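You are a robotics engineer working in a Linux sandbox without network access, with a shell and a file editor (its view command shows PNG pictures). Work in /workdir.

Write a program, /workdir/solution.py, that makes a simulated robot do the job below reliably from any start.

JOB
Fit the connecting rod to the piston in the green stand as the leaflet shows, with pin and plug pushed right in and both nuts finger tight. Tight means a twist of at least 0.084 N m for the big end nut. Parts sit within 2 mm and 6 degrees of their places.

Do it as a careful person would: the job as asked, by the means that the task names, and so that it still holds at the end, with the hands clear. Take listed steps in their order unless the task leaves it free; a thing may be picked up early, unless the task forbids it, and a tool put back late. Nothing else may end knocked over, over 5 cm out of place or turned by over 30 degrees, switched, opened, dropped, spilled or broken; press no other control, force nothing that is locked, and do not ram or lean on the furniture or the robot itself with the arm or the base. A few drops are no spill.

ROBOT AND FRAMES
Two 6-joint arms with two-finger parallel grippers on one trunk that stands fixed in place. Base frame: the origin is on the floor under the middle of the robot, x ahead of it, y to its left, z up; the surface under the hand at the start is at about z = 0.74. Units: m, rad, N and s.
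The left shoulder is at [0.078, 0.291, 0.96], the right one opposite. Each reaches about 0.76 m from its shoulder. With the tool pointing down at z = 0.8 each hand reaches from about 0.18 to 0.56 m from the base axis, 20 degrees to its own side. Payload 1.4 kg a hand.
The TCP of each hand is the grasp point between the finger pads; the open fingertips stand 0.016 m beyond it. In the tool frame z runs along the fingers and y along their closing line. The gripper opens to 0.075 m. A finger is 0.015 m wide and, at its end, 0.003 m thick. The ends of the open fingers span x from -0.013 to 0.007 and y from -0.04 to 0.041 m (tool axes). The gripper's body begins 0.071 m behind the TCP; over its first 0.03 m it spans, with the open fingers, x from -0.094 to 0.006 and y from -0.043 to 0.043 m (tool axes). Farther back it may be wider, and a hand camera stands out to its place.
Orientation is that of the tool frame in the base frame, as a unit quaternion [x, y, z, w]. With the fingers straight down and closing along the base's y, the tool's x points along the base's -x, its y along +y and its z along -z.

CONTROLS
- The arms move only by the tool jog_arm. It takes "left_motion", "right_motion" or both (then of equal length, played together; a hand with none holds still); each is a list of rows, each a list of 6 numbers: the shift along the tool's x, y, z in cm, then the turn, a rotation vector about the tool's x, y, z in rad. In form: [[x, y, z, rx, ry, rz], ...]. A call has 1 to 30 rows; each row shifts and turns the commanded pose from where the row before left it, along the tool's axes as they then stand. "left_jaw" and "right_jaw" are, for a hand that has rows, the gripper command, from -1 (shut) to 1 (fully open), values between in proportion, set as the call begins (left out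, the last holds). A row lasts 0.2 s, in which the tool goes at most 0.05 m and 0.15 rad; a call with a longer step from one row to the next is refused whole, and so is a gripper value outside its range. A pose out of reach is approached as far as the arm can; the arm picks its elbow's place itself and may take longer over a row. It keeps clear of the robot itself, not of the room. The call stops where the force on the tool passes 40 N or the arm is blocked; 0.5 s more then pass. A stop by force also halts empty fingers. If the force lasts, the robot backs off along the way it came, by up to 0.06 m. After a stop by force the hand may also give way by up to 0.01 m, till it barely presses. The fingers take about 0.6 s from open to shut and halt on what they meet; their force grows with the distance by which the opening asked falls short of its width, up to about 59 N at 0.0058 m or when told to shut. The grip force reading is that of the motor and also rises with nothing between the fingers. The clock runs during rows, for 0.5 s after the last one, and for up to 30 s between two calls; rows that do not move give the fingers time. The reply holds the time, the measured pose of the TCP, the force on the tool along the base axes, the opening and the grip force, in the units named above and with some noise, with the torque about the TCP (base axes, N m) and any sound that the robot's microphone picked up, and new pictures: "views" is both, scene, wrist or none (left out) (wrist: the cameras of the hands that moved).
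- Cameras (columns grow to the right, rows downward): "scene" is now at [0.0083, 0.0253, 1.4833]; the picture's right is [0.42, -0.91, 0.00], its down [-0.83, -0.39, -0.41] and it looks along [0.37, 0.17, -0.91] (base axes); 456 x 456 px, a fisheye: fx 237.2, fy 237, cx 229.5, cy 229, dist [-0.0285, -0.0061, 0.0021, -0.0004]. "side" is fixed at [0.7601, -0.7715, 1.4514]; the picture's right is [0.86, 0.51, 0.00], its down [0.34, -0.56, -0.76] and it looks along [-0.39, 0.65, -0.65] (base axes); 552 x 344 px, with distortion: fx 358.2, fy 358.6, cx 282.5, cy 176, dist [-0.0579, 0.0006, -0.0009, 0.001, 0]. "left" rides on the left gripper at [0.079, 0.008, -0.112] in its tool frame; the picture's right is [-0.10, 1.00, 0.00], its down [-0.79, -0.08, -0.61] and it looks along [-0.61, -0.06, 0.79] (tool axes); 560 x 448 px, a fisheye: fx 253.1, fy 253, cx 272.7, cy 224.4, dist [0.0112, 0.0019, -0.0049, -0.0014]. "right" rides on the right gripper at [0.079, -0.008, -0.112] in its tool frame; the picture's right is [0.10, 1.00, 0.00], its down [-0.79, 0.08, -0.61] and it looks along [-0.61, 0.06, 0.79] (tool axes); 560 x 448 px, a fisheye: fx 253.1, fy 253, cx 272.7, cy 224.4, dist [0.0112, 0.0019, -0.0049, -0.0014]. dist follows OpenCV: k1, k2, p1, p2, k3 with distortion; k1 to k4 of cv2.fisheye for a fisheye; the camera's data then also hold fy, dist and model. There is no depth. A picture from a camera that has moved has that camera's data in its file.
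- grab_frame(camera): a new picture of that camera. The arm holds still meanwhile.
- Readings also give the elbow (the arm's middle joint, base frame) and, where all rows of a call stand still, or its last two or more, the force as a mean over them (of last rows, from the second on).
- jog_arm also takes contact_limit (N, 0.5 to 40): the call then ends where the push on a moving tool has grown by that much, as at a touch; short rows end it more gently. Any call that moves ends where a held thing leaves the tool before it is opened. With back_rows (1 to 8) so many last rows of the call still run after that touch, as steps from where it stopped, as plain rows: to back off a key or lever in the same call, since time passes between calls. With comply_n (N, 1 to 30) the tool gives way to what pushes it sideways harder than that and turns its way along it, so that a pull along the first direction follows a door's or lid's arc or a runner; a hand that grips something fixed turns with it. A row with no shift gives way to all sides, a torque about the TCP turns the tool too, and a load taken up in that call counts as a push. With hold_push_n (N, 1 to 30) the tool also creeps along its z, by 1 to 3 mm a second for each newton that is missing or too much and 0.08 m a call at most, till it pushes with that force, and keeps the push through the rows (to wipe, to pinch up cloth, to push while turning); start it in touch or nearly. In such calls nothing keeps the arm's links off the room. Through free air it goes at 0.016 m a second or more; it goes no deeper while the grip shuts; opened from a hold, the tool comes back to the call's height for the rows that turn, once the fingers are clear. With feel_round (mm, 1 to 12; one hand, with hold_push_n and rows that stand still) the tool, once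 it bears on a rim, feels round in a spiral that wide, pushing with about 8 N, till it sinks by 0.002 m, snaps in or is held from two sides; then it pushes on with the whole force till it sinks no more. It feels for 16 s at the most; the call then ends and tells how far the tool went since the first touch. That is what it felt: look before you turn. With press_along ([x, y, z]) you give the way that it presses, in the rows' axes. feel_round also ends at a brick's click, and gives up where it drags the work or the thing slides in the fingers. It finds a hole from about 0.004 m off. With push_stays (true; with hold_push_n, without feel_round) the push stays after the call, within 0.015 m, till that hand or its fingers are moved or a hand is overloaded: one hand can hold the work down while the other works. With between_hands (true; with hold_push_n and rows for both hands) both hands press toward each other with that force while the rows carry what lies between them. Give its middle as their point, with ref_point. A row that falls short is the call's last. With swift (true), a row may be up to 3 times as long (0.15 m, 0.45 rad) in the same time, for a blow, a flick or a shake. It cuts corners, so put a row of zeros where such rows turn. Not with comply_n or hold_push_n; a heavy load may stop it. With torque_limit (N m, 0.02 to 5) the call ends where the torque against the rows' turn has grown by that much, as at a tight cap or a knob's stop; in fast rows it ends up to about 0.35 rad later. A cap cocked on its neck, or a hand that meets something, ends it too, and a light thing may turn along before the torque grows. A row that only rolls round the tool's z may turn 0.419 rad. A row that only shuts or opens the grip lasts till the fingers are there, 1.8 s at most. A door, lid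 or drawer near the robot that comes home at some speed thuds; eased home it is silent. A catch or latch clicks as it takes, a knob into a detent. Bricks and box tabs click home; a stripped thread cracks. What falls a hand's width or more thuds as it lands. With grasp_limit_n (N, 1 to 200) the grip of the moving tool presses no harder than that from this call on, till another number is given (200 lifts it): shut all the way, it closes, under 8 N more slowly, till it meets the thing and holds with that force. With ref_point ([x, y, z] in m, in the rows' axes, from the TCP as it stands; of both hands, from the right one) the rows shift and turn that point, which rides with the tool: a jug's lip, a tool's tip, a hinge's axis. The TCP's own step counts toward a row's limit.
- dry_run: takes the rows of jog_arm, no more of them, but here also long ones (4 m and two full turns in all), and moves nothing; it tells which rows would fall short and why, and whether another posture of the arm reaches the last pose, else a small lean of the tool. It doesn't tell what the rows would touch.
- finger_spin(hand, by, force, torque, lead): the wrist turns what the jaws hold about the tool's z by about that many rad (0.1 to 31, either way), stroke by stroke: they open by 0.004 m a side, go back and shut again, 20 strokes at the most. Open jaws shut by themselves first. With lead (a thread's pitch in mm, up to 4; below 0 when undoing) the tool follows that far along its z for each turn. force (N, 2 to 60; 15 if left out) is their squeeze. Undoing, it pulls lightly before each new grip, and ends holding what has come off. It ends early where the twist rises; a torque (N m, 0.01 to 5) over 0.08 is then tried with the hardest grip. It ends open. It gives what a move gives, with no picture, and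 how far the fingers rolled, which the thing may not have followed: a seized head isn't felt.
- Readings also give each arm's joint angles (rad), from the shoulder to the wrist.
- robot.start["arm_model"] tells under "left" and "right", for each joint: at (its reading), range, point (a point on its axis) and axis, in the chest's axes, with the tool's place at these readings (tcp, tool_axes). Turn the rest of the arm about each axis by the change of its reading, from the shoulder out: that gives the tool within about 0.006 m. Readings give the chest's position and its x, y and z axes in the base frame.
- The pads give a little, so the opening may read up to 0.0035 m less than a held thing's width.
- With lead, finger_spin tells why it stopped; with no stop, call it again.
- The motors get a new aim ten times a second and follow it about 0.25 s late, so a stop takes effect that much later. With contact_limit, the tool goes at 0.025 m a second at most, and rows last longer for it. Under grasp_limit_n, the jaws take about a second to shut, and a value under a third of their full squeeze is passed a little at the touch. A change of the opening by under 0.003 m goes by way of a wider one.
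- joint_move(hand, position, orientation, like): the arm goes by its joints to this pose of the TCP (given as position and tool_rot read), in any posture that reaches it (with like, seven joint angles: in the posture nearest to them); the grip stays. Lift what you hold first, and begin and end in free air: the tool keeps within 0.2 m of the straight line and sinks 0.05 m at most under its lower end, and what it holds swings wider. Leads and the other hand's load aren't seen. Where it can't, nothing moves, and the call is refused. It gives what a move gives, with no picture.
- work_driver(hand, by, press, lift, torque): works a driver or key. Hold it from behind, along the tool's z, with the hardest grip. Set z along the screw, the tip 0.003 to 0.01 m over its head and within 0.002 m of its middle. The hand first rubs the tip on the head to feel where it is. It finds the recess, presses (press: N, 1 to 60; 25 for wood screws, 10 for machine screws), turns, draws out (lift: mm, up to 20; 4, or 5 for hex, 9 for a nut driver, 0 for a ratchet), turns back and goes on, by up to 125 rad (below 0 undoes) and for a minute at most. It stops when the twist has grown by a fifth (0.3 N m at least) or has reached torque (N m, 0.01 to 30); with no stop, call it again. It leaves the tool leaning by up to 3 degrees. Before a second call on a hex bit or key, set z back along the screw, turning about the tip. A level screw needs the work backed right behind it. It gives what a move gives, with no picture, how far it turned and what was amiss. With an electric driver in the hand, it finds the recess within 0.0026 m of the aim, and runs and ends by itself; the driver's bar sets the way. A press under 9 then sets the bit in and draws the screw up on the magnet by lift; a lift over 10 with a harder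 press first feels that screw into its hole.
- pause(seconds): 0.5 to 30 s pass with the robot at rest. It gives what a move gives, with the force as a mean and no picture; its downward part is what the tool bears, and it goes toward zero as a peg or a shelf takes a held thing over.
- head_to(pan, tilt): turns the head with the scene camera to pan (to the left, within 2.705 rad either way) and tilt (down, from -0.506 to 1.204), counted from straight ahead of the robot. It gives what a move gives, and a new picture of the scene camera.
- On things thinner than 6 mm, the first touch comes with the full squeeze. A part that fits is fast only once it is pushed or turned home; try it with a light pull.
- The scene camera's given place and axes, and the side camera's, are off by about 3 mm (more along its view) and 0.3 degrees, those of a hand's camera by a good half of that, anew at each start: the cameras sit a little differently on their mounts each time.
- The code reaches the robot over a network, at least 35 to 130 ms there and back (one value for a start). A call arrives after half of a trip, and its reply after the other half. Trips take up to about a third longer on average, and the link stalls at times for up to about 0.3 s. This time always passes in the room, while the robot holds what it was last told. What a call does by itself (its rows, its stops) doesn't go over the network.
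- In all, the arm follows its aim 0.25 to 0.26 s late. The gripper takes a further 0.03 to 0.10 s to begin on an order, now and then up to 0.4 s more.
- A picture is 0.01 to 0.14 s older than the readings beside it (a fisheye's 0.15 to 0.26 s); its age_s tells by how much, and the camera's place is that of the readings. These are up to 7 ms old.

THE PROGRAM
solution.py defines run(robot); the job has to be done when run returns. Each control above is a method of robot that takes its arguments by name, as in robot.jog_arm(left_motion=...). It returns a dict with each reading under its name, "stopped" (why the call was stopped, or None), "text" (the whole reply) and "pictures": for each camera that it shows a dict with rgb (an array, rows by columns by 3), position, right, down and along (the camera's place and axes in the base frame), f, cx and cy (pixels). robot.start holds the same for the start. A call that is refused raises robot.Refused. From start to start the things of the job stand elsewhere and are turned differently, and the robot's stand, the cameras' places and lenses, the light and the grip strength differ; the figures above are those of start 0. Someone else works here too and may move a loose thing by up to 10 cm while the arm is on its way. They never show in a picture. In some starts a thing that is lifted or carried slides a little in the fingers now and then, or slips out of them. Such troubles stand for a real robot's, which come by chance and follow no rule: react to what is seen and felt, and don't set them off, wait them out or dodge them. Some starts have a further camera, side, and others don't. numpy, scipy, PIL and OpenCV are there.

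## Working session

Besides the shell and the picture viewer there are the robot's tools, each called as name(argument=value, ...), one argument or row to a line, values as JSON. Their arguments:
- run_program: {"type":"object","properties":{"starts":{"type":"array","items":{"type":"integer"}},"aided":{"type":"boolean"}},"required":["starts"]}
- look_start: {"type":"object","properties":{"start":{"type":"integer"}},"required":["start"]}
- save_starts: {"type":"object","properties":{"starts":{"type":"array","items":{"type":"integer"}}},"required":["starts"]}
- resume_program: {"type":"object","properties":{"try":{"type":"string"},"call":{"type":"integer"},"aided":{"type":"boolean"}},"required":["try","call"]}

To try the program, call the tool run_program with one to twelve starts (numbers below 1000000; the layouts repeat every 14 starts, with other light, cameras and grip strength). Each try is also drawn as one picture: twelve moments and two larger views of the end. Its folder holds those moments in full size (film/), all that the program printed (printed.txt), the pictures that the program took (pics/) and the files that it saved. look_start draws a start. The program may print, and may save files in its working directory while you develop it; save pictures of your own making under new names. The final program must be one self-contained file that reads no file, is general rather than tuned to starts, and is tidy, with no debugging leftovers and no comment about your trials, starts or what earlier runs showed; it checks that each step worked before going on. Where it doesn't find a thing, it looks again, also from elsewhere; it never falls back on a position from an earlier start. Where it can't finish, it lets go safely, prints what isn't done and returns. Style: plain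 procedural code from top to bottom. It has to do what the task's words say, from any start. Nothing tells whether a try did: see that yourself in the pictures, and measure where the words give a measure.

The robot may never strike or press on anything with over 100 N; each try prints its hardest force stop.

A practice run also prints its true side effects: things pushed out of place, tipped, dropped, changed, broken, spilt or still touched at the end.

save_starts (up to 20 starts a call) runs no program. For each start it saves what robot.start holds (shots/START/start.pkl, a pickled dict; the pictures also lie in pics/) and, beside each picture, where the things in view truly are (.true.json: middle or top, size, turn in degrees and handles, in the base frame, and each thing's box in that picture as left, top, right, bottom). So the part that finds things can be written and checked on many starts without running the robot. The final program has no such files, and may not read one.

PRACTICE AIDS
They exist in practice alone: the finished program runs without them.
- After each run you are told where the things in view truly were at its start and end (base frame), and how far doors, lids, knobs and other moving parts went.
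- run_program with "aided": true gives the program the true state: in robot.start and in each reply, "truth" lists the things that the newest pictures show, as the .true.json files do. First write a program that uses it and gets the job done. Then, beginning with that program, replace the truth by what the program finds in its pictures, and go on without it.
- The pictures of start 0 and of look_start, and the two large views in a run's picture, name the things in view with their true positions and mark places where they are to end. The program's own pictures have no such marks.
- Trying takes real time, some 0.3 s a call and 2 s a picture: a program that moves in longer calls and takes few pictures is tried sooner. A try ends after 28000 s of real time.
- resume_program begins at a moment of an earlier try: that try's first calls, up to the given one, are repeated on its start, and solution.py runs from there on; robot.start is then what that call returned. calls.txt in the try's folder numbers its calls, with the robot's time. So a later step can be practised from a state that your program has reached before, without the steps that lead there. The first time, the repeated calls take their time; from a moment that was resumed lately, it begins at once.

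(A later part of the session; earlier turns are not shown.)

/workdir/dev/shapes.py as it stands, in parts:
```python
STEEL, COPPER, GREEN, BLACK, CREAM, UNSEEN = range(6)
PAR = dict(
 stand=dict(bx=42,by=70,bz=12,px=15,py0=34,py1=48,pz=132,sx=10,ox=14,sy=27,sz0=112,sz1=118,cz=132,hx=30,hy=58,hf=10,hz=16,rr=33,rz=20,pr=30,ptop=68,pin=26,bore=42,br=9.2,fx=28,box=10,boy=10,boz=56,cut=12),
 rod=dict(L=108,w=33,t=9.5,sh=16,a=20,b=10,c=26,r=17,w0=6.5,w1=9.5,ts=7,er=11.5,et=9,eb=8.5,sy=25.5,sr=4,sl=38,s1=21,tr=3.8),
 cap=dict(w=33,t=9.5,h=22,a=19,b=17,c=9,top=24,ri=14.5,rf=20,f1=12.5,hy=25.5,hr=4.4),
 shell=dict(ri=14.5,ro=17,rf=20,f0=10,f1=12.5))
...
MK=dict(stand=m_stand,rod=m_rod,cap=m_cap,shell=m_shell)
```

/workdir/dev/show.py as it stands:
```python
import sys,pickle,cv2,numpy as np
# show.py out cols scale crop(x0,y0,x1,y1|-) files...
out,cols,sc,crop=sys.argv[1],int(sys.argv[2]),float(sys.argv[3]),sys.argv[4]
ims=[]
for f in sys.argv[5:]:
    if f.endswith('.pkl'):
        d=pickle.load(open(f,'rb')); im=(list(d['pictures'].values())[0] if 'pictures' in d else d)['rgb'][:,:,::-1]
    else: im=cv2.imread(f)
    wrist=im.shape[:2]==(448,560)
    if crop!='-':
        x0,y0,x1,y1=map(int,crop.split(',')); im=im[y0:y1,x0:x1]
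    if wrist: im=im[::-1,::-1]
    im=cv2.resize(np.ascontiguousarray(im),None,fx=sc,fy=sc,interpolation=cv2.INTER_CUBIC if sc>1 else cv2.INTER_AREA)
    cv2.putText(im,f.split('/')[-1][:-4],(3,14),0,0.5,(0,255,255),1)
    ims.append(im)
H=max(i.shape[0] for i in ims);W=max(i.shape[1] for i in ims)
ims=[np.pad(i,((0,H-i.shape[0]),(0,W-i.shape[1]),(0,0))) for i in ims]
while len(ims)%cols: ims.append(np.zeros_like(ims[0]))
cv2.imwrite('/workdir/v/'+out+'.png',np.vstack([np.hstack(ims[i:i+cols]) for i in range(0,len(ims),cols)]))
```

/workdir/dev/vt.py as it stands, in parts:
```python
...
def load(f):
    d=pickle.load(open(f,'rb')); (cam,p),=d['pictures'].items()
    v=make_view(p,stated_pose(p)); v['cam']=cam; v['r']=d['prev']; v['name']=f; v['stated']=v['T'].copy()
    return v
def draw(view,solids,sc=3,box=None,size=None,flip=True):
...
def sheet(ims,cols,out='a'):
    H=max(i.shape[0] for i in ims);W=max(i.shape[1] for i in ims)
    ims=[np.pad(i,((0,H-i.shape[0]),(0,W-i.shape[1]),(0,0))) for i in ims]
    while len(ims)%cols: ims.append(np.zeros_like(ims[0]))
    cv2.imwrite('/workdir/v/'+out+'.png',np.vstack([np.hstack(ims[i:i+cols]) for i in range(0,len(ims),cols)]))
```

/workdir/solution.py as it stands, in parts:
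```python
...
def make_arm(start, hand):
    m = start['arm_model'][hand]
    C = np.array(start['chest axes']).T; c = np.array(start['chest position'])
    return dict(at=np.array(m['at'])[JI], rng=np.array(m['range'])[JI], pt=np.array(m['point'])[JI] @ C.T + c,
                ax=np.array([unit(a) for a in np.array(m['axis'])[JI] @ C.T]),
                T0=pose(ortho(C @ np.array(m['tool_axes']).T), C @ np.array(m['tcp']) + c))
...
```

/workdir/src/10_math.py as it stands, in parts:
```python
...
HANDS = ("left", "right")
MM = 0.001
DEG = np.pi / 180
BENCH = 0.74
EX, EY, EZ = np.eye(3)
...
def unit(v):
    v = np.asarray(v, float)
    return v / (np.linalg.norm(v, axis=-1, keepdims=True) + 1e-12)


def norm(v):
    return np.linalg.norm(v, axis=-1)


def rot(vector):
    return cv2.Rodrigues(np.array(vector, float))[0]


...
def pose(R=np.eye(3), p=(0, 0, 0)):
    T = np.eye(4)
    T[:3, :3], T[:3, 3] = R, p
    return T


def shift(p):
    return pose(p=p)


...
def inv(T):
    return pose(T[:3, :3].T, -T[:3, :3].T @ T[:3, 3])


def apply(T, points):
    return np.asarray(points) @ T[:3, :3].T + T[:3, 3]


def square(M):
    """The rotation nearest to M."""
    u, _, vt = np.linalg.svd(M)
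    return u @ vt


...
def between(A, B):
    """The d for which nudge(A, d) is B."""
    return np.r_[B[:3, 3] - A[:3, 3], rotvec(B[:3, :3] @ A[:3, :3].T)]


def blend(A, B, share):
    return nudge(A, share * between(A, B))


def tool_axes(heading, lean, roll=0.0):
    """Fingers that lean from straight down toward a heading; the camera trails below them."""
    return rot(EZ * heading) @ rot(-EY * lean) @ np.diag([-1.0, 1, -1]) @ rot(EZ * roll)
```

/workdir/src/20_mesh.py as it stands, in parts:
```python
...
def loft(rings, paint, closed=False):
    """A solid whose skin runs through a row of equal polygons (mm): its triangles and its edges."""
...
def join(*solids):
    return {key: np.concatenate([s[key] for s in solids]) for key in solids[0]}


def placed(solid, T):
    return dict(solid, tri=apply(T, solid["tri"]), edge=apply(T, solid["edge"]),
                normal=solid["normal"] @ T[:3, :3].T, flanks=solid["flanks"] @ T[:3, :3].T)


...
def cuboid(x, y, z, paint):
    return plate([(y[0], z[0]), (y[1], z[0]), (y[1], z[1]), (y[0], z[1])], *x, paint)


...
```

View /workdir/v/a.png

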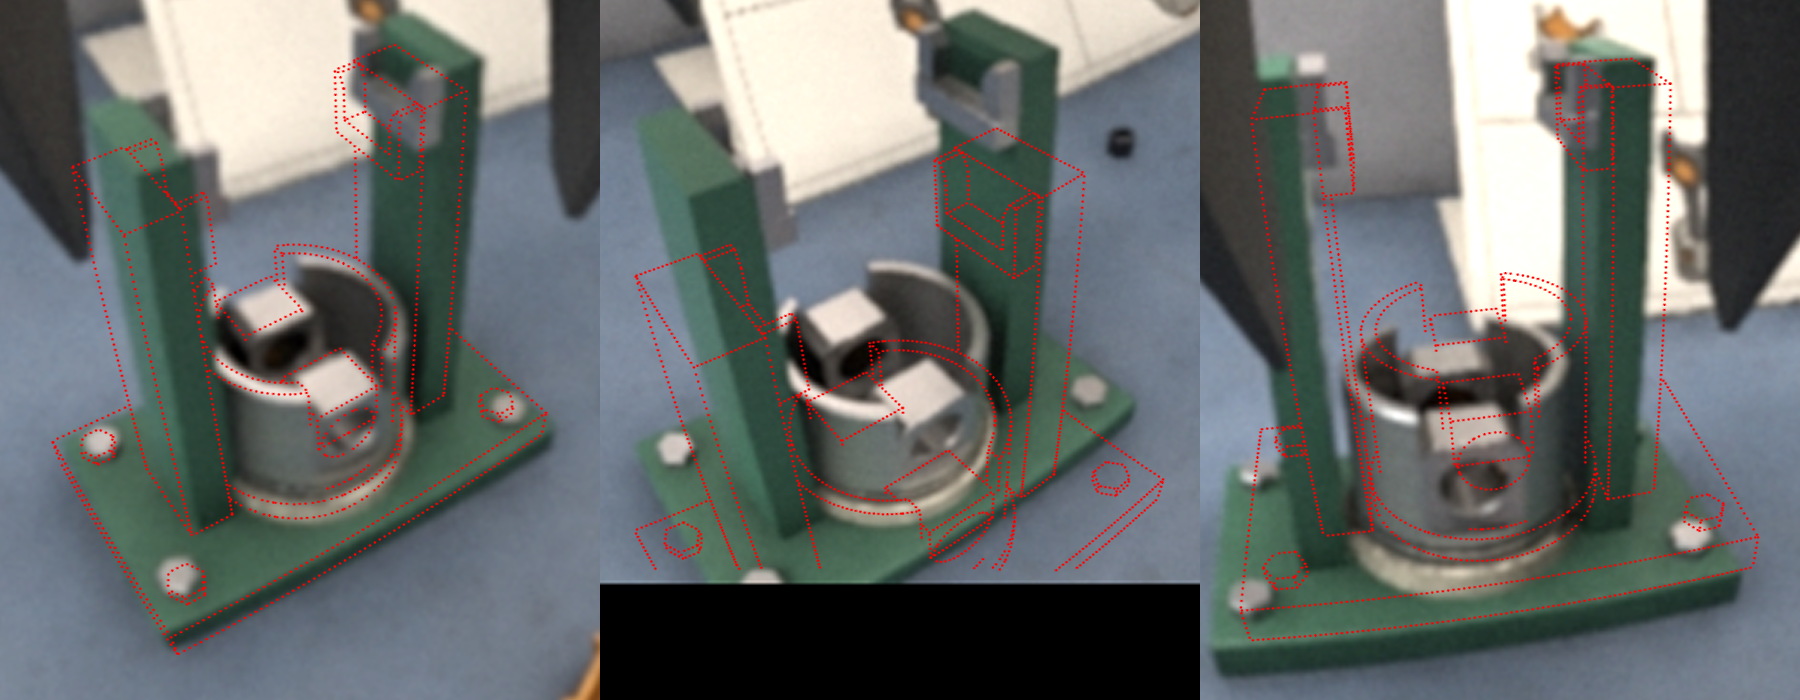

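```bash
cd /workdir/src; cat > 50_arm.py <<'EOF'
# ---------------------------------------------------------------- the arms' geometry

def make_arm(start, hand):
    """Link lengths and joint limits, with the joints counted alike on both arms."""
    model = start["arm_model"][hand]
    real = [0, 1, 3, 4, 5, 6]
    point = np.array(model["point"])[real] + start["chest position"]
    axis = np.array(model["axis"])[real]
    tool = pose(square(np.array(model["tool_axes"]).T), np.add(model["tcp"], start["chest position"]))
    wrist = point[4] + axis[4] * ((point[5] - point[4]) @ axis[4])
    arm = dict(hand=hand, base=np.r_[point[0, :2], point[1, 2]], wrist=apply(inv(tool), wrist),
               links=[norm((point[1] - point[0])[:2]), norm(point[2] - point[1]), norm(point[3] - point[2]),
                      norm(wrist - point[3])], limits=np.zeros((6, 2)))
    q = joints_for(arm, tool)[0]
    sense = np.sign((skeleton(arm, q)[2] * axis).sum(1))
    room = np.array(model["range"])[real] - np.array(model["at"])[real, None]
    arm["limits"] = np.sort(q[:, None] + sense[:, None] * room, axis=1)
    arm["limits"][2, 0] = 0.12
    return arm


def skeleton(arm, q):
    """Tool poses, joint places and joint axes for joint angles of any leading shape."""
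    q = np.asarray(q)[..., None]
    out = np.cos(q[..., 0, :]) * EX + np.sin(q[..., 0, :]) * EY
    side = np.cross(EZ, out)
    places = [arm["base"] + 0 * out, arm["base"] + arm["links"][0] * out]
    for i in (1, 2, 3):
        pitch = q[..., 1:i + 1, :].sum(-2)
        link = np.sin(pitch) * out + np.cos(pitch) * EZ
        places.append(places[-1] + arm["links"][i] * link)
    under = np.cross(side, link)
    z = np.cos(q[..., 4, :]) * link - np.sin(q[..., 4, :]) * side
    x = np.cos(q[..., 5, :]) * under + np.sin(q[..., 5, :]) * np.cross(z, under)
    T = np.zeros(z.shape[:-1] + (4, 4))
    T[..., :3, :3] = np.stack([x, np.cross(z, x), z], -1)
    T[..., :3, 3] = places[-1] - T[..., :3, :3] @ arm["wrist"]
    T[..., 3, 3] = 1
    return T, np.stack(places + places[-1:], -2), np.stack([EZ + 0 * out, side, side, side, under, z], -2)


def joints_for(arm, T):
    """Joint angles for tool poses, and the angle to spare at the nearest limit (below 0: out of reach)."""
    inset, upper, fore, last = arm["links"]
    wrist = T[..., :3, 3] + T[..., :3, :3] @ arm["wrist"] - arm["base"]
    out = unit(wrist * [1, 1, 0])
    side = np.cross(EZ, out)
    x, z = T[..., :3, 0], T[..., :3, 2]
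    swing = np.arcsin(np.clip(-(z * side).sum(-1), -1, 1))
    pitch = np.pi - np.arctan2((z * out).sum(-1), -z[..., 2])
    under = np.cos(pitch)[..., None] * out - np.sin(pitch)[..., None] * EZ
    roll = np.arctan2((x * np.cross(z, under)).sum(-1), (x * under).sum(-1))
    r = norm(wrist[..., :2]) - inset - last * np.sin(pitch)
    h = wrist[..., 2] - last * np.cos(pitch)
    stretch = (r * r + h * h - upper ** 2 - fore ** 2) / (2 * upper * fore)
    elbow = np.arccos(np.clip(stretch, -1, 1))
    lift = np.arctan2(r, h) - np.arctan2(fore * np.sin(elbow), upper + fore * np.cos(elbow))
    q = np.stack([np.arctan2(out[..., 1], out[..., 0]), lift, elbow, pitch - lift - elbow, swing, roll], -1)
    return q, np.minimum(q - arm["limits"][:, 0], arm["limits"][:, 1] - q).min(-1)


def jacobian(arm, q):
    T, places, axes = skeleton(arm, q)
    return np.concatenate([np.cross(axes, T[..., None, :3, 3] - places), axes], -1).swapaxes(-1, -2)


EOF
cat > ../dev/mv2.py <<'EOF'
import pickle, time
S = {}
def hand_balls(gap):
    B = [(0.086, 0, -0.121, 0.022)] + [(x, 0, -0.116, 0.008) for x in (0, 0.02, 0.04, 0.06)]
    B += [(-0.044, 0, z, 0.034) for z in (-0.1, -0.13, -0.16)]
    B += [(x, y, -0.078, 0.016) for x in (-0.082, -0.057, -0.032, -0.006) for y in (-0.032, 0, 0.032)]
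    for z, r, back in ((0.007, 0.003, -0.004), (0, 0.003, -0.009), (-0.008, .003, -0.016), (-0.018, 0.004, -0.025), (-0.03, 0.006, -0.04), (-0.044, 0.008, -0.058), (-0.06, 0.011, -0.085)):
        B += [(x, s * (gap / 2 + r), z, r) for s in (1, -1) for x in np.linspace(back + r, 0.006 - r, 2 + int(-back / 0.02))]
    return np.array(B)
def box(T, lo, hi):
    lo, hi = np.array(lo) * MM, np.array(hi) * MM
    return inv(T @ shift((lo + hi) / 2)), (hi - lo) / 2
def clearance(T, balls, boxes):
    p = np.einsum('...ij,nj->...ni', T[..., :3, :3], balls[:, :3]) + T[..., None, :3, 3]
    d = p[..., 2] - BENCH
    for A, half in boxes:
        e = np.abs(apply(A, p)) - half
        d = np.minimum(d, norm(np.maximum(e, 0)) + np.minimum(e.max(-1), 0))
    return (d - balls[:, 3]).min(-1)
def meas(h): return pose(Rotation.from_quat(S['r'][h + '_tool_rot']).as_matrix(), S['r'][h + '_position'])
def qmeas(h): return joints_for(S[h], meas(h))[0]
def init(robot):
    S['r'] = robot.start; S['log'] = []
    for h in HANDS:
        S[h] = make_arm(robot.start, h); T = S[h]['C'] = meas(h)
        S['r'] = robot.joint_move(hand=h, position=T[:3, 3].tolist(), orientation=Rotation.from_matrix(T[:3, :3]).as_quat().tolist())
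def play(robot, h, poses, extra=0, jaw=None, **kw):
    rows = []
    for B in poses:
        A = S[h]['C']; d = between(A, B); n = int(max(norm(d[:3]) / .048, norm(d[3:]) / .145)) + 1
        for i in range(n):
            R = blend(A, B, i / n)[:3, :3]; rows.append([*(100 * d[:3] @ R / n).tolist(), *(d[3:] @ R / n).tolist()])
        S[h]['C'] = B
    rows += [[0] * 6] * extra
    if jaw is not None: kw[h + '_jaw'] = jaw
    for i in range(0, len(rows), 30):
        r = S['r'] = robot.jog_arm(**{h + '_motion': rows[i:i + 30]}, **kw)
        if r['stopped']:
            print('STOP', r['stopped']); S[h]['C'] = meas(h); break
    return r
BAND = np.array([5, 22, 13, 15, 11, 10]) * 1e-3
def line(a, b, step=0.08):
    return np.linspace(a, b, int(np.abs(b - a).max() / step) + 2)[1:]
def travel(robot, h, q, boxes, rng=np.random.default_rng(0), **kw):
    a = S[h]; q0 = qmeas(h); balls = hand_balls(.075)
    for k in range(300):
        vias = [] if k == 0 else [np.clip(x + np.array([0, -1, .5, 0, 0, 0]) * min(.6, .03 * k) + rng.normal(0, min(.3, .01 * k), 6), a['limits'][:, 0] + .1, a['limits'][:, 1] - .1) for x in ([(q0 + q) / 2] if k % 2 else [q0, q])]
        way = [q0] + vias + [q]
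        Q = np.vstack([line(x, y, .02) for x, y in zip(way, way[1:])])
        c = clearance(skeleton(a, Q)[0], balls, boxes)
        if c.min() > min(.022, c[0] - .002): break
    else: print('no path'); return False
    Q = np.vstack([line(x, y) for x, y in zip(way, way[1:])])
    dq = np.diff(np.vstack([q0, Q]), axis=0); sg = np.sign(dq)
    play(robot, h, skeleton(a, Q + sg * BAND)[0], extra=2, **kw)
    S['log'].append((h, way[-2], Q[-1] + sg[-1] * BAND, qmeas(h)))
    S['dq'] = q - way[-2]
    return True
def snap(robot, cam, name):
    r = robot.grab_frame(camera=cam)
    pickle.dump(dict(r, prev={k: v for k, v in S['r'].items() if k != 'pictures'} | dict(dq=S.get('dq'))), open(name + '.pkl', 'wb'))
    return r
EOF
cat > ../dev/e5.py <<'EOF'
def run(robot):
    init(robot); t0 = time.time()
    pan = robot.start['head pan, tilt'][0]
    rng = np.random.default_rng(int(abs(pan) * 1000))
    ST = shift((.57, 0, .74))
    boxes = [box(ST, (-45, -72, 0), (45, 72, 18)), box(ST, (-32, -50, 0), (32, 50, 70)), box(ST, (-17, -50, 0), (17, 50, 145)), box(shift((.8, -.243, .74)), (-90, -220, 0), (100, 220, 270)), box(shift((0, 0, .74)), (0, -600, 0), (900, 600, 18))]
    balls = hand_balls(.075); n = 0
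    for h in HANDS:
        s = 1 if h == 'left' else -1; a = S[h]
        jobs = [('stand', (.57, 0, .80), .13, .2, 11), ('stand', (.57, 0, .80), .2, .33, 9)]
        if h == 'right': jobs += [('block', (.456, -.14, .76), .13, .16, 5), ('nut', (.617, -.313, .747), .13, .16, 2)]
        else: jobs += [('shell', (.437, -.025, .75), .13, .16, 3)]
        for name, target, d0, d1, count in jobs:
            done = 0
            while done < count:
                R = tool_axes(rng.uniform(-130, 130) * DEG, rng.uniform(-20, 75) * DEG, rng.normal(0, 25) * DEG)
                dirn = rot(EY * -rng.uniform(5, 22) * DEG) @ rot(EX * rng.uniform(-14, 14) * DEG) @ EZ
                T = pose(R, target - R @ (np.array([.079, 0, -.112]) + dirn * rng.uniform(d0, d1)))
                q, spare = joints_for(a, T)
                if spare < .1 or clearance(T, balls, boxes) < (.025 if name == 'stand' else .023): continue
                done += 1
                if travel(robot, h, q, boxes):
                    snap(robot, h, '%s_%s%03d' % (name, h[0], n)); n += 1
        travel(robot, h, joints_for(a, pose(tool_axes(0, 0.3), (.33, s * .35, .95)))[0], boxes)
        for jaw in (1, 0, -1):
            play(robot, h, [], extra=4, jaw=jaw); snap(robot, h, 'own_%s%d' % (h[0], jaw + 1))
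    S['r'] = robot.head_to(pan=0, tilt=0.95); snap(robot, 'scene', 'scene')
    pickle.dump(S['log'], open('log.pkl', 'wb'))
    print(time.time() - t0)
EOF
cd ../dev; cat ../src/10_math.py ../src/50_arm.py mv2.py e5.py > ../solution.py; python3 -c "
exec(open('../solution.py').read())
np.set_printoptions(precision=4,suppress=True,linewidth=200)
for s in (0,3):
  d=pickle.load(open(f'../shots/{s}/start.pkl','rb')); S['r']=d
  for h in HANDS:
    a=make_arm(d,h); q,sp=joints_for(a,meas(h)); print(a['wrist'],np.array(a['links']),a['limits'].T,q,d[h+'_joint angles'],sp,between(skeleton(a,q)[0],meas(h)))
"
```

```text
[-0.044   0.     -0.1663] [0.0199 0.2641 0.2522 0.0741] [[-3.0196 -1.5358  0.12   -1.2959 -1.5359 -2.0595]
 [ 2.5829  2.0595  2.8141  1.7759  1.5359  2.0594]] [-0.4793  0.1679  1.3981  1.5722 -0.0108 -0.4733] [0.48, 0.169, 0.0, 1.637, 1.333, 1.581, 0.475] 0.20370318691460199 [ 0.  0. -0.  0. -0.  0.]
[-0.044  -0.     -0.1662] [0.02   0.264  0.2522 0.074 ] [[-2.5833 -1.5357  0.12   -1.296  -1.5359 -2.0596]
 [ 3.0192  2.0597  2.8141  1.7758  1.5359  2.0594]] [-0.6055  0.096   1.4969  1.5492  0.01   -0.5955] [-0.606, 0.096, 0.0, 1.737, 1.309, 1.58, -0.595] 0.22658260607332203 [-0. -0.  0. -0.  0. -0.]
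[-0.0441  0.0001 -0.1663] [0.02   0.264  0.2522 0.0741] [[-3.0194 -1.5358  0.12   -1.2957 -1.5359 -2.0594]
 [ 2.5831  2.0595  2.8141  1.776   1.5359  2.0596]] [ 0.1561  0.1359  1.4531  1.5655 -0.008   0.146 ] [-0.155, 0.136, 0.0, 1.693, 1.326, 1.578, -0.145] 0.21055648456327014 [-0.  0.  0.  0.  0. -0.]
[-0.0441  0.     -0.1662] [0.02   0.264  0.2522 0.0741] [[-2.5828 -1.5355  0.12   -1.2954 -1.5359 -2.0593]
 [ 3.0197  2.0598  2.8136  1.7764  1.5358  2.0597]] [-1.0356  0.0205  1.4808  1.6362  0.0048 -1.0236] [-1.037, 0.021, 0.0, 1.721, 1.396, 1.576, -1.025] 0.14018145013073102 [-0. -0.  0. -0.  0. -0.]
```

run_program(
  starts=[0,14,28,42,56,70],
  aided=true,
)

```text
start 0: the program ran to its end; ended at 240 s after 124 calls; force stops 0; side effects: none; picture: runs/006_start0/film.png
truly, at the start (base frame, m): connecting rod middle [0.432, 0.104, 0.749], turned -76.0 degrees; gudgeon pin middle [0.45, -0.119, 0.758], turned -76.0 degrees; pin plug middle [0.462, -0.163, 0.758], turned -76.0 degrees; bearing shell middle [0.437, -0.025, 0.75], turned 27.0 degrees; rod cap middle [0.402, 0.307, 0.752], turned -13.0 degrees; big end nut middle [0.645, -0.196, 0.746], turned 20.0 degrees; big end nut middle [0.617, -0.313, 0.746], turned 2.0 degrees; engine piston middle [0.57, 0.0, 0.781], turned -90.0 degrees; pin block middle [0.462, -0.167, 0.747], turned -76.0 degrees
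truly, at the end (base frame, m): connecting rod middle [0.432, 0.104, 0.749], turned -76.0 degrees; gudgeon pin middle [0.45, -0.119, 0.758], turned -76.0 degrees; pin plug middle [0.462, -0.163, 0.758], turned -76.0 degrees; bearing shell middle [0.437, -0.025, 0.75], turned 27.0 degrees; rod cap middle [0.402, 0.307, 0.752], turned -13.0 degrees; big end nut middle [0.645, -0.196, 0.746], turned 20.0 degrees; big end nut middle [0.617, -0.313, 0.746], turned 2.0 degrees; pin block middle [0.462, -0.167, 0.747], turned -76.0 degrees
283.11362075805664

start 14: the program ran to its end; ended at 284 s after 130 calls; force stops 0; side effects: none; picture: runs/006_start14/film.png
truly, at the start (base frame, m): connecting rod middle [0.432, 0.104, 0.749], turned -76.0 degrees; gudgeon pin middle [0.45, -0.119, 0.758], turned -76.0 degrees; pin plug middle [0.462, -0.163, 0.758], turned -76.0 degrees; bearing shell middle [0.437, -0.025, 0.75], turned 27.0 degrees; rod cap middle [0.402, 0.307, 0.752], turned -13.0 degrees; big end nut middle [0.645, -0.196, 0.746], turned 20.0 degrees; big end nut middle [0.617, -0.313, 0.746], turned 2.0 degrees; engine piston middle [0.57, 0.0, 0.781], turned -90.0 degrees; pin block middle [0.462, -0.167, 0.747], turned -76.0 degrees
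truly, at the end (base frame, m): connecting rod middle [0.432, 0.104, 0.749], turned -76.0 degrees; gudgeon pin middle [0.45, -0.119, 0.758], turned -76.0 degrees; pin plug middle [0.462, -0.163, 0.758], turned -76.0 degrees; bearing shell middle [0.487, 0.027, 0.75], turned 23.0 degrees; rod cap middle [0.402, 0.307, 0.752], turned -13.0 degrees; big end nut middle [0.645, -0.196, 0.746], turned 20.0 degrees; big end nut middle [0.617, -0.313, 0.746], turned 2.0 degrees; pin block middle [0.462, -0.167, 0.747], turned -76.0 degrees
328.1750771999359

start 28: the program ran to its end; ended at 168 s after 131 calls; force stops 0; side effects: none; picture: runs/006_start28/film.png
truly, at the start (base frame, m): connecting rod middle [0.432, 0.104, 0.749], turned -76.0 degrees; gudgeon pin middle [0.45, -0.119, 0.758], turned -76.0 degrees; pin plug middle [0.462, -0.163, 0.758], turned -76.0 degrees; bearing shell middle [0.437, -0.025, 0.75], turned 27.0 degrees; rod cap middle [0.402, 0.307, 0.752], turned -13.0 degrees; big end nut middle [0.645, -0.196, 0.746], turned 20.0 degrees; big end nut middle [0.617, -0.313, 0.746], turned 2.0 degrees; pin block middle [0.462, -0.167, 0.747], turned -76.0 degrees; engine piston middle [0.57, 0.0, 0.781], turned -90.0 degrees
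truly, at the end (base frame, m): connecting rod middle [0.432, 0.104, 0.749], turned -76.0 degrees; gudgeon pin middle [0.45, -0.119, 0.758], turned -76.0 degrees; pin plug middle [0.462, -0.163, 0.758], turned -76.0 degrees; bearing shell middle [0.437, -0.025, 0.75], turned 27.0 degrees; rod cap middle [0.402, 0.307, 0.752], turned -13.0 degrees; big end nut middle [0.645, -0.196, 0.746], turned 20.0 degrees; big end nut middle [0.617, -0.313, 0.746], turned 2.0 degrees; pin block middle [0.462, -0.167, 0.747], turned -76.0 degrees; engine piston middle [0.57, 0.0, 0.781], turned -90.0 degrees
255.61749744415283

start 42: the program ran to its end; ended at 243 s after 124 calls; force stops 0; side effects: none; picture: runs/006_start42/film.png
truly, at the start (base frame, m): connecting rod middle [0.432, 0.104, 0.749], turned -76.0 degrees; gudgeon pin middle [0.45, -0.119, 0.758], turned -76.0 degrees; pin plug middle [0.462, -0.163, 0.758], turned -76.0 degrees; bearing shell middle [0.437, -0.025, 0.75], turned 27.0 degrees; rod cap middle [0.402, 0.307, 0.752], turned -13.0 degrees; big end nut middle [0.645, -0.196, 0.746], turned 20.0 degrees; big end nut middle [0.617, -0.313, 0.746], turned 2.0 degrees; engine piston middle [0.57, 0.0, 0.781], turned -90.0 degrees; pin block middle [0.462, -0.167, 0.747], turned -76.0 degrees
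truly, at the end (base frame, m): connecting rod middle [0.432, 0.104, 0.749], turned -76.0 degrees; gudgeon pin middle [0.45, -0.119, 0.758], turned -76.0 degrees; pin plug middle [0.462, -0.163, 0.758], turned -76.0 degrees; bearing shell middle [0.437, -0.025, 0.75], turned 27.0 degrees; rod cap middle [0.402, 0.307, 0.752], turned -13.0 degrees; big end nut middle [0.645, -0.196, 0.746], turned 20.0 degrees; big end nut middle [0.617, -0.313, 0.746], turned 2.0 degrees; pin block middle [0.462, -0.167, 0.747], turned -76.0 degrees
293.6640524864197

start 56: the program ran to its end; ended at 230 s after 121 calls; force stops 0; side effects: none; picture: runs/006_start56/film.png
truly, at the start (base frame, m): connecting rod middle [0.432, 0.104, 0.749], turned -76.0 degrees; gudgeon pin middle [0.45, -0.119, 0.758], turned -76.0 degrees; pin plug middle [0.462, -0.163, 0.758], turned -76.0 degrees; bearing shell middle [0.437, -0.025, 0.75], turned 27.0 degrees; rod cap middle [0.402, 0.307, 0.752], turned -13.0 degrees; big end nut middle [0.645, -0.196, 0.746], turned 20.0 degrees; big end nut middle [0.617, -0.313, 0.746], turned 2.0 degrees; engine piston middle [0.57, 0.0, 0.781], turned -90.0 degrees; pin block middle [0.462, -0.167, 0.747], turned -76.0 degrees
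truly, at the end (base frame, m): connecting rod middle [0.432, 0.104, 0.749], turned -76.0 degrees; gudgeon pin middle [0.45, -0.119, 0.758], turned -76.0 degrees; pin plug middle [0.462, -0.163, 0.758], turned -76.0 degrees; bearing shell middle [0.469, 0.015, 0.75], turned 24.0 degrees; rod cap middle [0.402, 0.307, 0.752], turned -13.0 degrees; big end nut middle [0.645, -0.196, 0.746], turned 20.0 degrees; big end nut middle [0.617, -0.313, 0.746], turned 2.0 degrees; pin block middle [0.462, -0.167, 0.747], turned -76.0 degrees
272.6843111515045

start 70: the program ran to its end; ended at 241 s after 120 calls; force stops 0; side effects: none; picture: runs/006_start70/film.png
truly, at the start (base frame, m): connecting rod middle [0.432, 0.104, 0.749], turned -76.0 degrees; gudgeon pin middle [0.45, -0.119, 0.758], turned -76.0 degrees; pin plug middle [0.462, -0.163, 0.758], turned -76.0 degrees; bearing shell middle [0.437, -0.025, 0.75], turned 27.0 degrees; rod cap middle [0.402, 0.307, 0.752], turned -13.0 degrees; big end nut middle [0.645, -0.196, 0.746], turned 20.0 degrees; big end nut middle [0.617, -0.313, 0.746], turned 2.0 degrees; engine piston middle [0.57, 0.0, 0.781], turned -90.0 degrees; pin block middle [0.462, -0.167, 0.747], turned -76.0 degrees
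truly, at the end (base frame, m): connecting rod middle [0.432, 0.104, 0.749], turned -76.0 degrees; gudgeon pin middle [0.45, -0.119, 0.758], turned -76.0 degrees; pin plug middle [0.462, -0.163, 0.758], turned -76.0 degrees; bearing shell middle [0.437, -0.025, 0.75], turned 27.0 degrees; rod cap middle [0.402, 0.307, 0.752], turned -13.0 degrees; big end nut middle [0.645, -0.196, 0.746], turned 20.0 degrees; big end nut middle [0.617, -0.313, 0.746], turned 2.0 degrees; pin block middle [0.462, -0.167, 0.747], turned -76.0 degrees
296.88987588882446
```

```bash
cd /workdir; python3 dev/show.py a 6 0.5 - runs/006_start28/{stand,block,nut,shell}*.pkl
```

```text
(no output)
```

View /workdir/v/a.png

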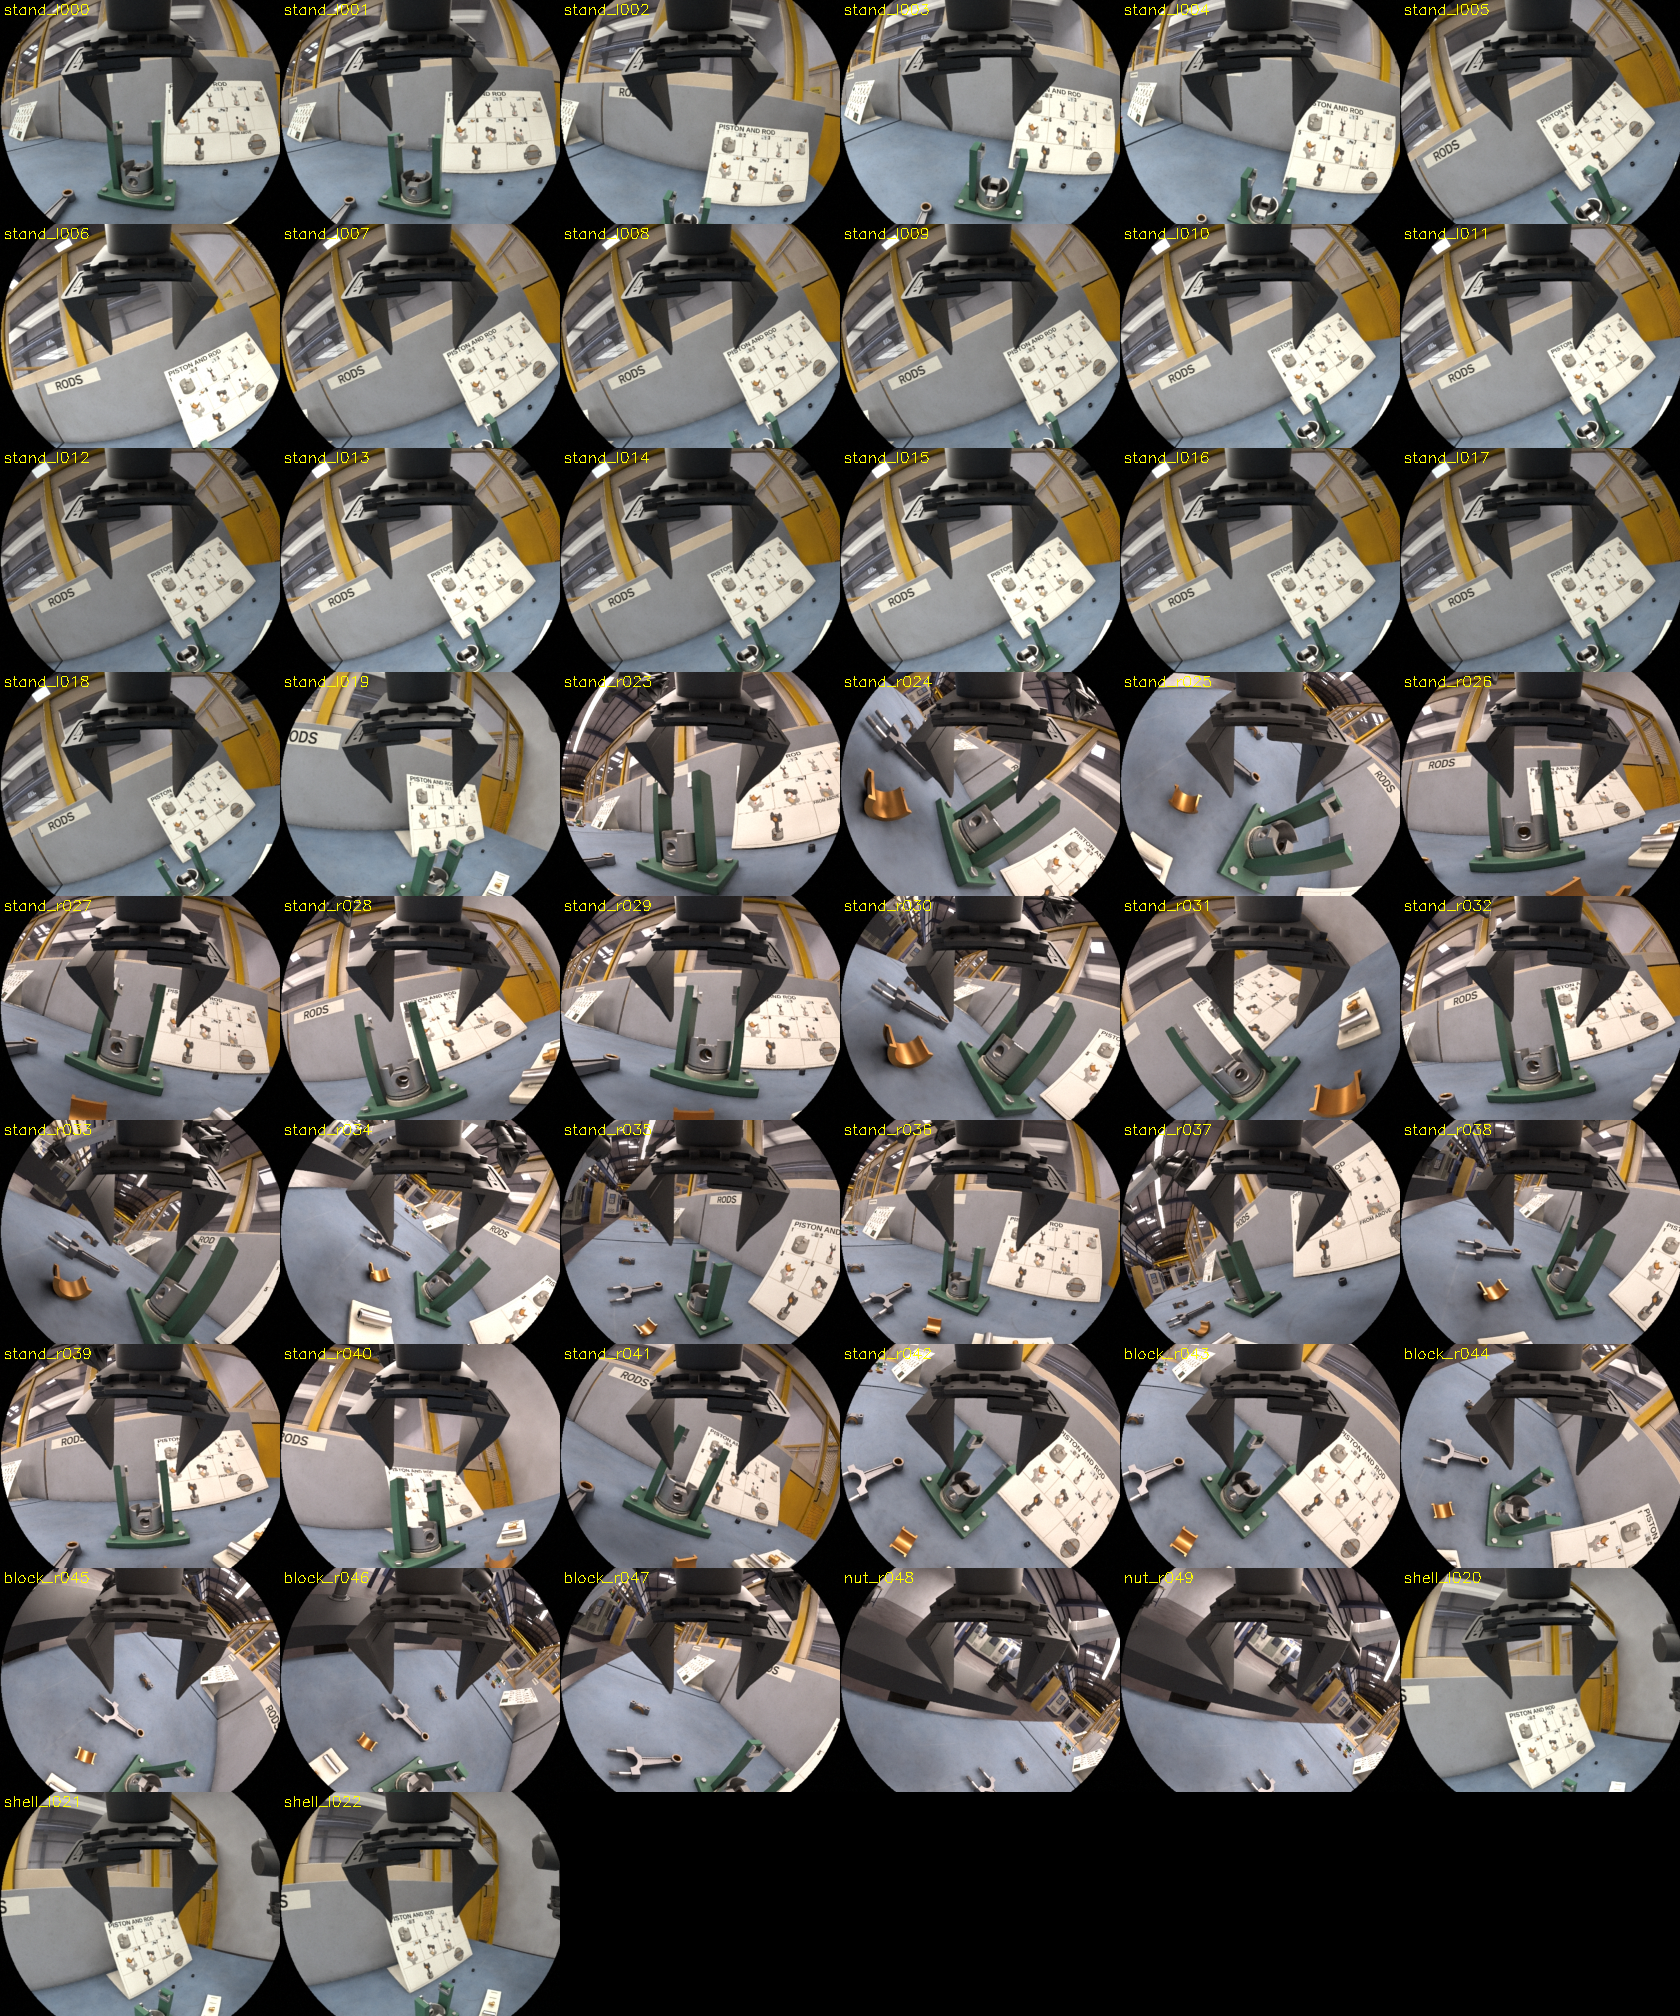

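```bash
cd /workdir/dev; python3 -c "
import pickle,glob,numpy as np
np.set_printoptions(precision=2,suppress=True,linewidth=200)
for s in (0,14,28,42,56,70):
    L=pickle.load(open(f'../runs/006_start{s}/log.pkl','rb'))
    print(s,' '.join('%d'%(1000*np.abs(c-m).max()) for h,q0,c,m in L))
L=pickle.load(open(f'../runs/006_start28/log.pkl','rb'))
for i in (0,1,2,3,42,43): print(L[i])
seen=set()
for f in sorted(glob.glob('../runs/006_start*/s*0*.pkl')):
    r=pickle.load(open(f,'rb'))['prev']
    for l in r['text'].split('\n'):
        k=''.join(c for c in l.split(':')[0] if not c.isdigit())
        if k not in seen: 
            seen.add(k)
            if not l.startswith(('left_','right_')): print(f,l)
print(r.keys())
"
```

```text
0 24 23 21 19 30 27 22 25 30 14 18 24 23 18 19 28 14 28 27 17 27 34 28 19 19 21 26 16 24 22 33 32 31 22 21 17 24 29 26 30 16 25 24 20 24 17 17 29 30 20 25 23
14 29 27 30 31 13 23 27 17 18 19 23 21 26 27 22 24 23 21 23 26 23 20 24 12 23 24 24 19 17 22 16 20 23 18 16 28 23 12 25 24 21 23 20 29 24 21 20 22 20 38 30 19
28 200 420 1510 1683 2067 1340 1552 1830 762 1635 1604 1760 1334 1640 467 1533 1254 1227 449 831 1327 1201 992 1718 22 22 13 24 27 23 16 24 17 22 24 14 17 25 20 22 23 26 37 1059 1721 1832 2425 1556 1719 885 1586 1741
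42 26 14 19 19 19 20 27 23 18 16 19 22 26 30 27 25 23 26 22 19 20 22 27 19 17 27 20 26 28 25 27 20 17 15 21 20 28 24 22 18 22 21 25 18 24 23 19 19 21 27 21 17
56 31 24 15 26 32 25 29 27 22 31 22 27 30 29 16 21 33 26 19 25 25 24 33 18 20 20 22 22 21 33 13 21 23 21 26 20 23 27 28 17 28 18 24 21 25 27 29 27 15 21 32 15
70 23 21 27 29 31 26 27 25 22 22 49 22 20 26 19 29 31 27 33 22 23 25 21 13 18 41 21 25 20 14 34 28 24 26 27 21 17 28 19 18 28 19 20 24 19 16 31 23 13 15 21 22
('left', array([-0.87,  0.96,  0.73,  0.87, -0.92, -1.  ]), array([-0.81,  1.05,  0.71,  0.89, -0.9 , -0.98]), array([-0.81,  0.85,  0.83,  0.97, -0.78, -0.93]))
('left', array([-0.81,  0.85,  0.83,  0.97, -0.78, -0.93]), array([-0.87,  1.04,  0.9 ,  0.55, -1.06, -0.96]), array([-0.81,  0.77,  0.88,  0.97, -0.75, -0.91]))
('left', array([-0.81,  0.77,  0.88,  0.97, -0.75, -0.91]), array([-0.75,  0.61,  1.6 ,  0.04, -0.87, -0.65]), array([-0.69,  0.9 ,  0.1 ,  1.55, -0.47, -0.74]))
('left', array([-0.73,  0.44,  2.03, -0.42, -0.49, -0.29]), array([-0.62,  0.65,  1.85, -0.54, -0.42, -0.43]), array([-0.62,  0.72,  0.77,  1.15, -0.45, -0.84]))
('right', array([0.98, 1.12, 0.52, 1.48, 1.24, 1.76]), array([0.84, 0.87, 1.  , 0.83, 0.97, 0.71]), array([0.85, 0.91, 0.97, 0.86, 0.99, 0.73]))
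('right', array([0.85, 0.91, 0.97, 0.86, 0.99, 0.73]), array([ 0.54,  0.83,  0.42,  1.32, -0.12, -1.16]), array([ 0.72,  0.9 ,  0.72,  1.07,  0.51, -0.1 ]))
../runs/006_start0/shell_l020.pkl clock: 109.5
../runs/006_start0/shell_l020.pkl left joints allow a turn about the tool's z of: [0.698, -0.698]
../runs/006_start0/shell_l020.pkl chest position: [-0.0001, -0.0, 0.9601]
../runs/006_start0/shell_l020.pkl chest axes: [[1.0, 0.0, 0.0], [0.0, 1.0, 0.0], [0.0, 0.0, 1.0]]
../runs/006_start0/shell_l020.pkl head pan, tilt: [0.436, 1.147]
../runs/006_start0/stand_r023.pkl right joints allow a turn about the tool's z of: [1.745, -2.443]
../runs/006_start28/shell_l020.pkl left hand out of reach, approached as far as the arm can: row 3 (row 3: the arm can't take that pose from this posture; short by 0.042 m and 0.14 rad)
../runs/006_start28/stand_l010.pkl the left forearm leant on something, up to 7 N
../runs/006_start28/stand_r042.pkl right hand out of reach, approached as far as the arm can: row 12 (row 12: the arm would meet the other arm; short by 0.007 m and 0.07 rad)
dict_keys(['stopped', 'text', 'clock', 'left_position', 'left_tool_rot', 'left_ft_force', 'left_mean force', 'left_ft_torque', 'left_finger_gap', 'left_finger_force', 'left_joint angles', 'left_elbow', 'right_position', 'right_tool_rot', 'right_ft_force', 'right_mean force', 'right_ft_torque', 'right_finger_gap', 'right_finger_force', 'right_joint angles', 'right_elbow', "right joints allow a turn about the tool's z of", 'chest position', 'chest axes', 'head pan, tilt', 'truth', 'dq'])
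```

```bash
cd /workdir/dev; cat >> shapes.py <<'EOF'
PAR['hand']=dict(z0=9,xa0=5,xb0=-3,t0=2,z1=-15,xa1=5,xb1=-22,t1=7,z2=-45,xa2=5,xb2=-55,t2=18,z3=-62,xa3=5,xb3=-88,t3=22,y0=0,y1=0,y2=0,y3=0)
def m_hand(gap=75,**p):
    F=[]
    for s in (1,-1):
        F.append(loft([[(p['xa%d'%i],s*(gap/2+p['y%d'%i]),p['z%d'%i]),(p['xa%d'%i],s*(gap/2+p['t%d'%i]),p['z%d'%i]),(p['xb%d'%i],s*(gap/2+p['t%d'%i]*.6),p['z%d'%i]),(p['xb%d'%i],s*(gap/2+p['y%d'%i]),p['z%d'%i])] for i in range(4)],BLACK))
    return join(*F,cuboid((-94,2),(-46,46),(-80,-63),UNSEEN))
MK['hand']=m_hand
def tool_of(r,h): return pose(Rotation.from_quat(r[h+'_tool_rot']).as_matrix(),r[h+'_position'])
EOF
python3 -c "
from vt import *
ims=[]
for f in ('l2','l0','r1'):
    v=load('../runs/006_start0/own_%s.pkl'%f); h=v['cam']
    print(between(np.eye(4),inv(tool_of(v['r'],h))@v['T'])*1000,v['r'][h+'_finger_gap'])
    ims.append(draw(v,[placed(m_hand(1000*v['r'][h+'_finger_gap'],**PAR['hand']),tool_of(v['r'],h))],box=(110,160,440,350),sc=2.7))
v=load('../runs/004_start0/grip02.pkl'); h='right'
ims.append(draw(v,[placed(m_hand(1000*v['r'][h+'_finger_gap'],**PAR['hand']),tool_of(v['r'],h))],size=(890,510)))
sheet(ims,2)
"
```

```text
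[  78.76    8.39 -112.67 -495.55 -544.92 1603.01] 0.075
[  78.97    8.1  -112.91 -496.78 -545.02 1603.15] 0.0
[  78.69   -7.99 -113.01 -533.41 -482.44 1416.3 ] 0.038
```

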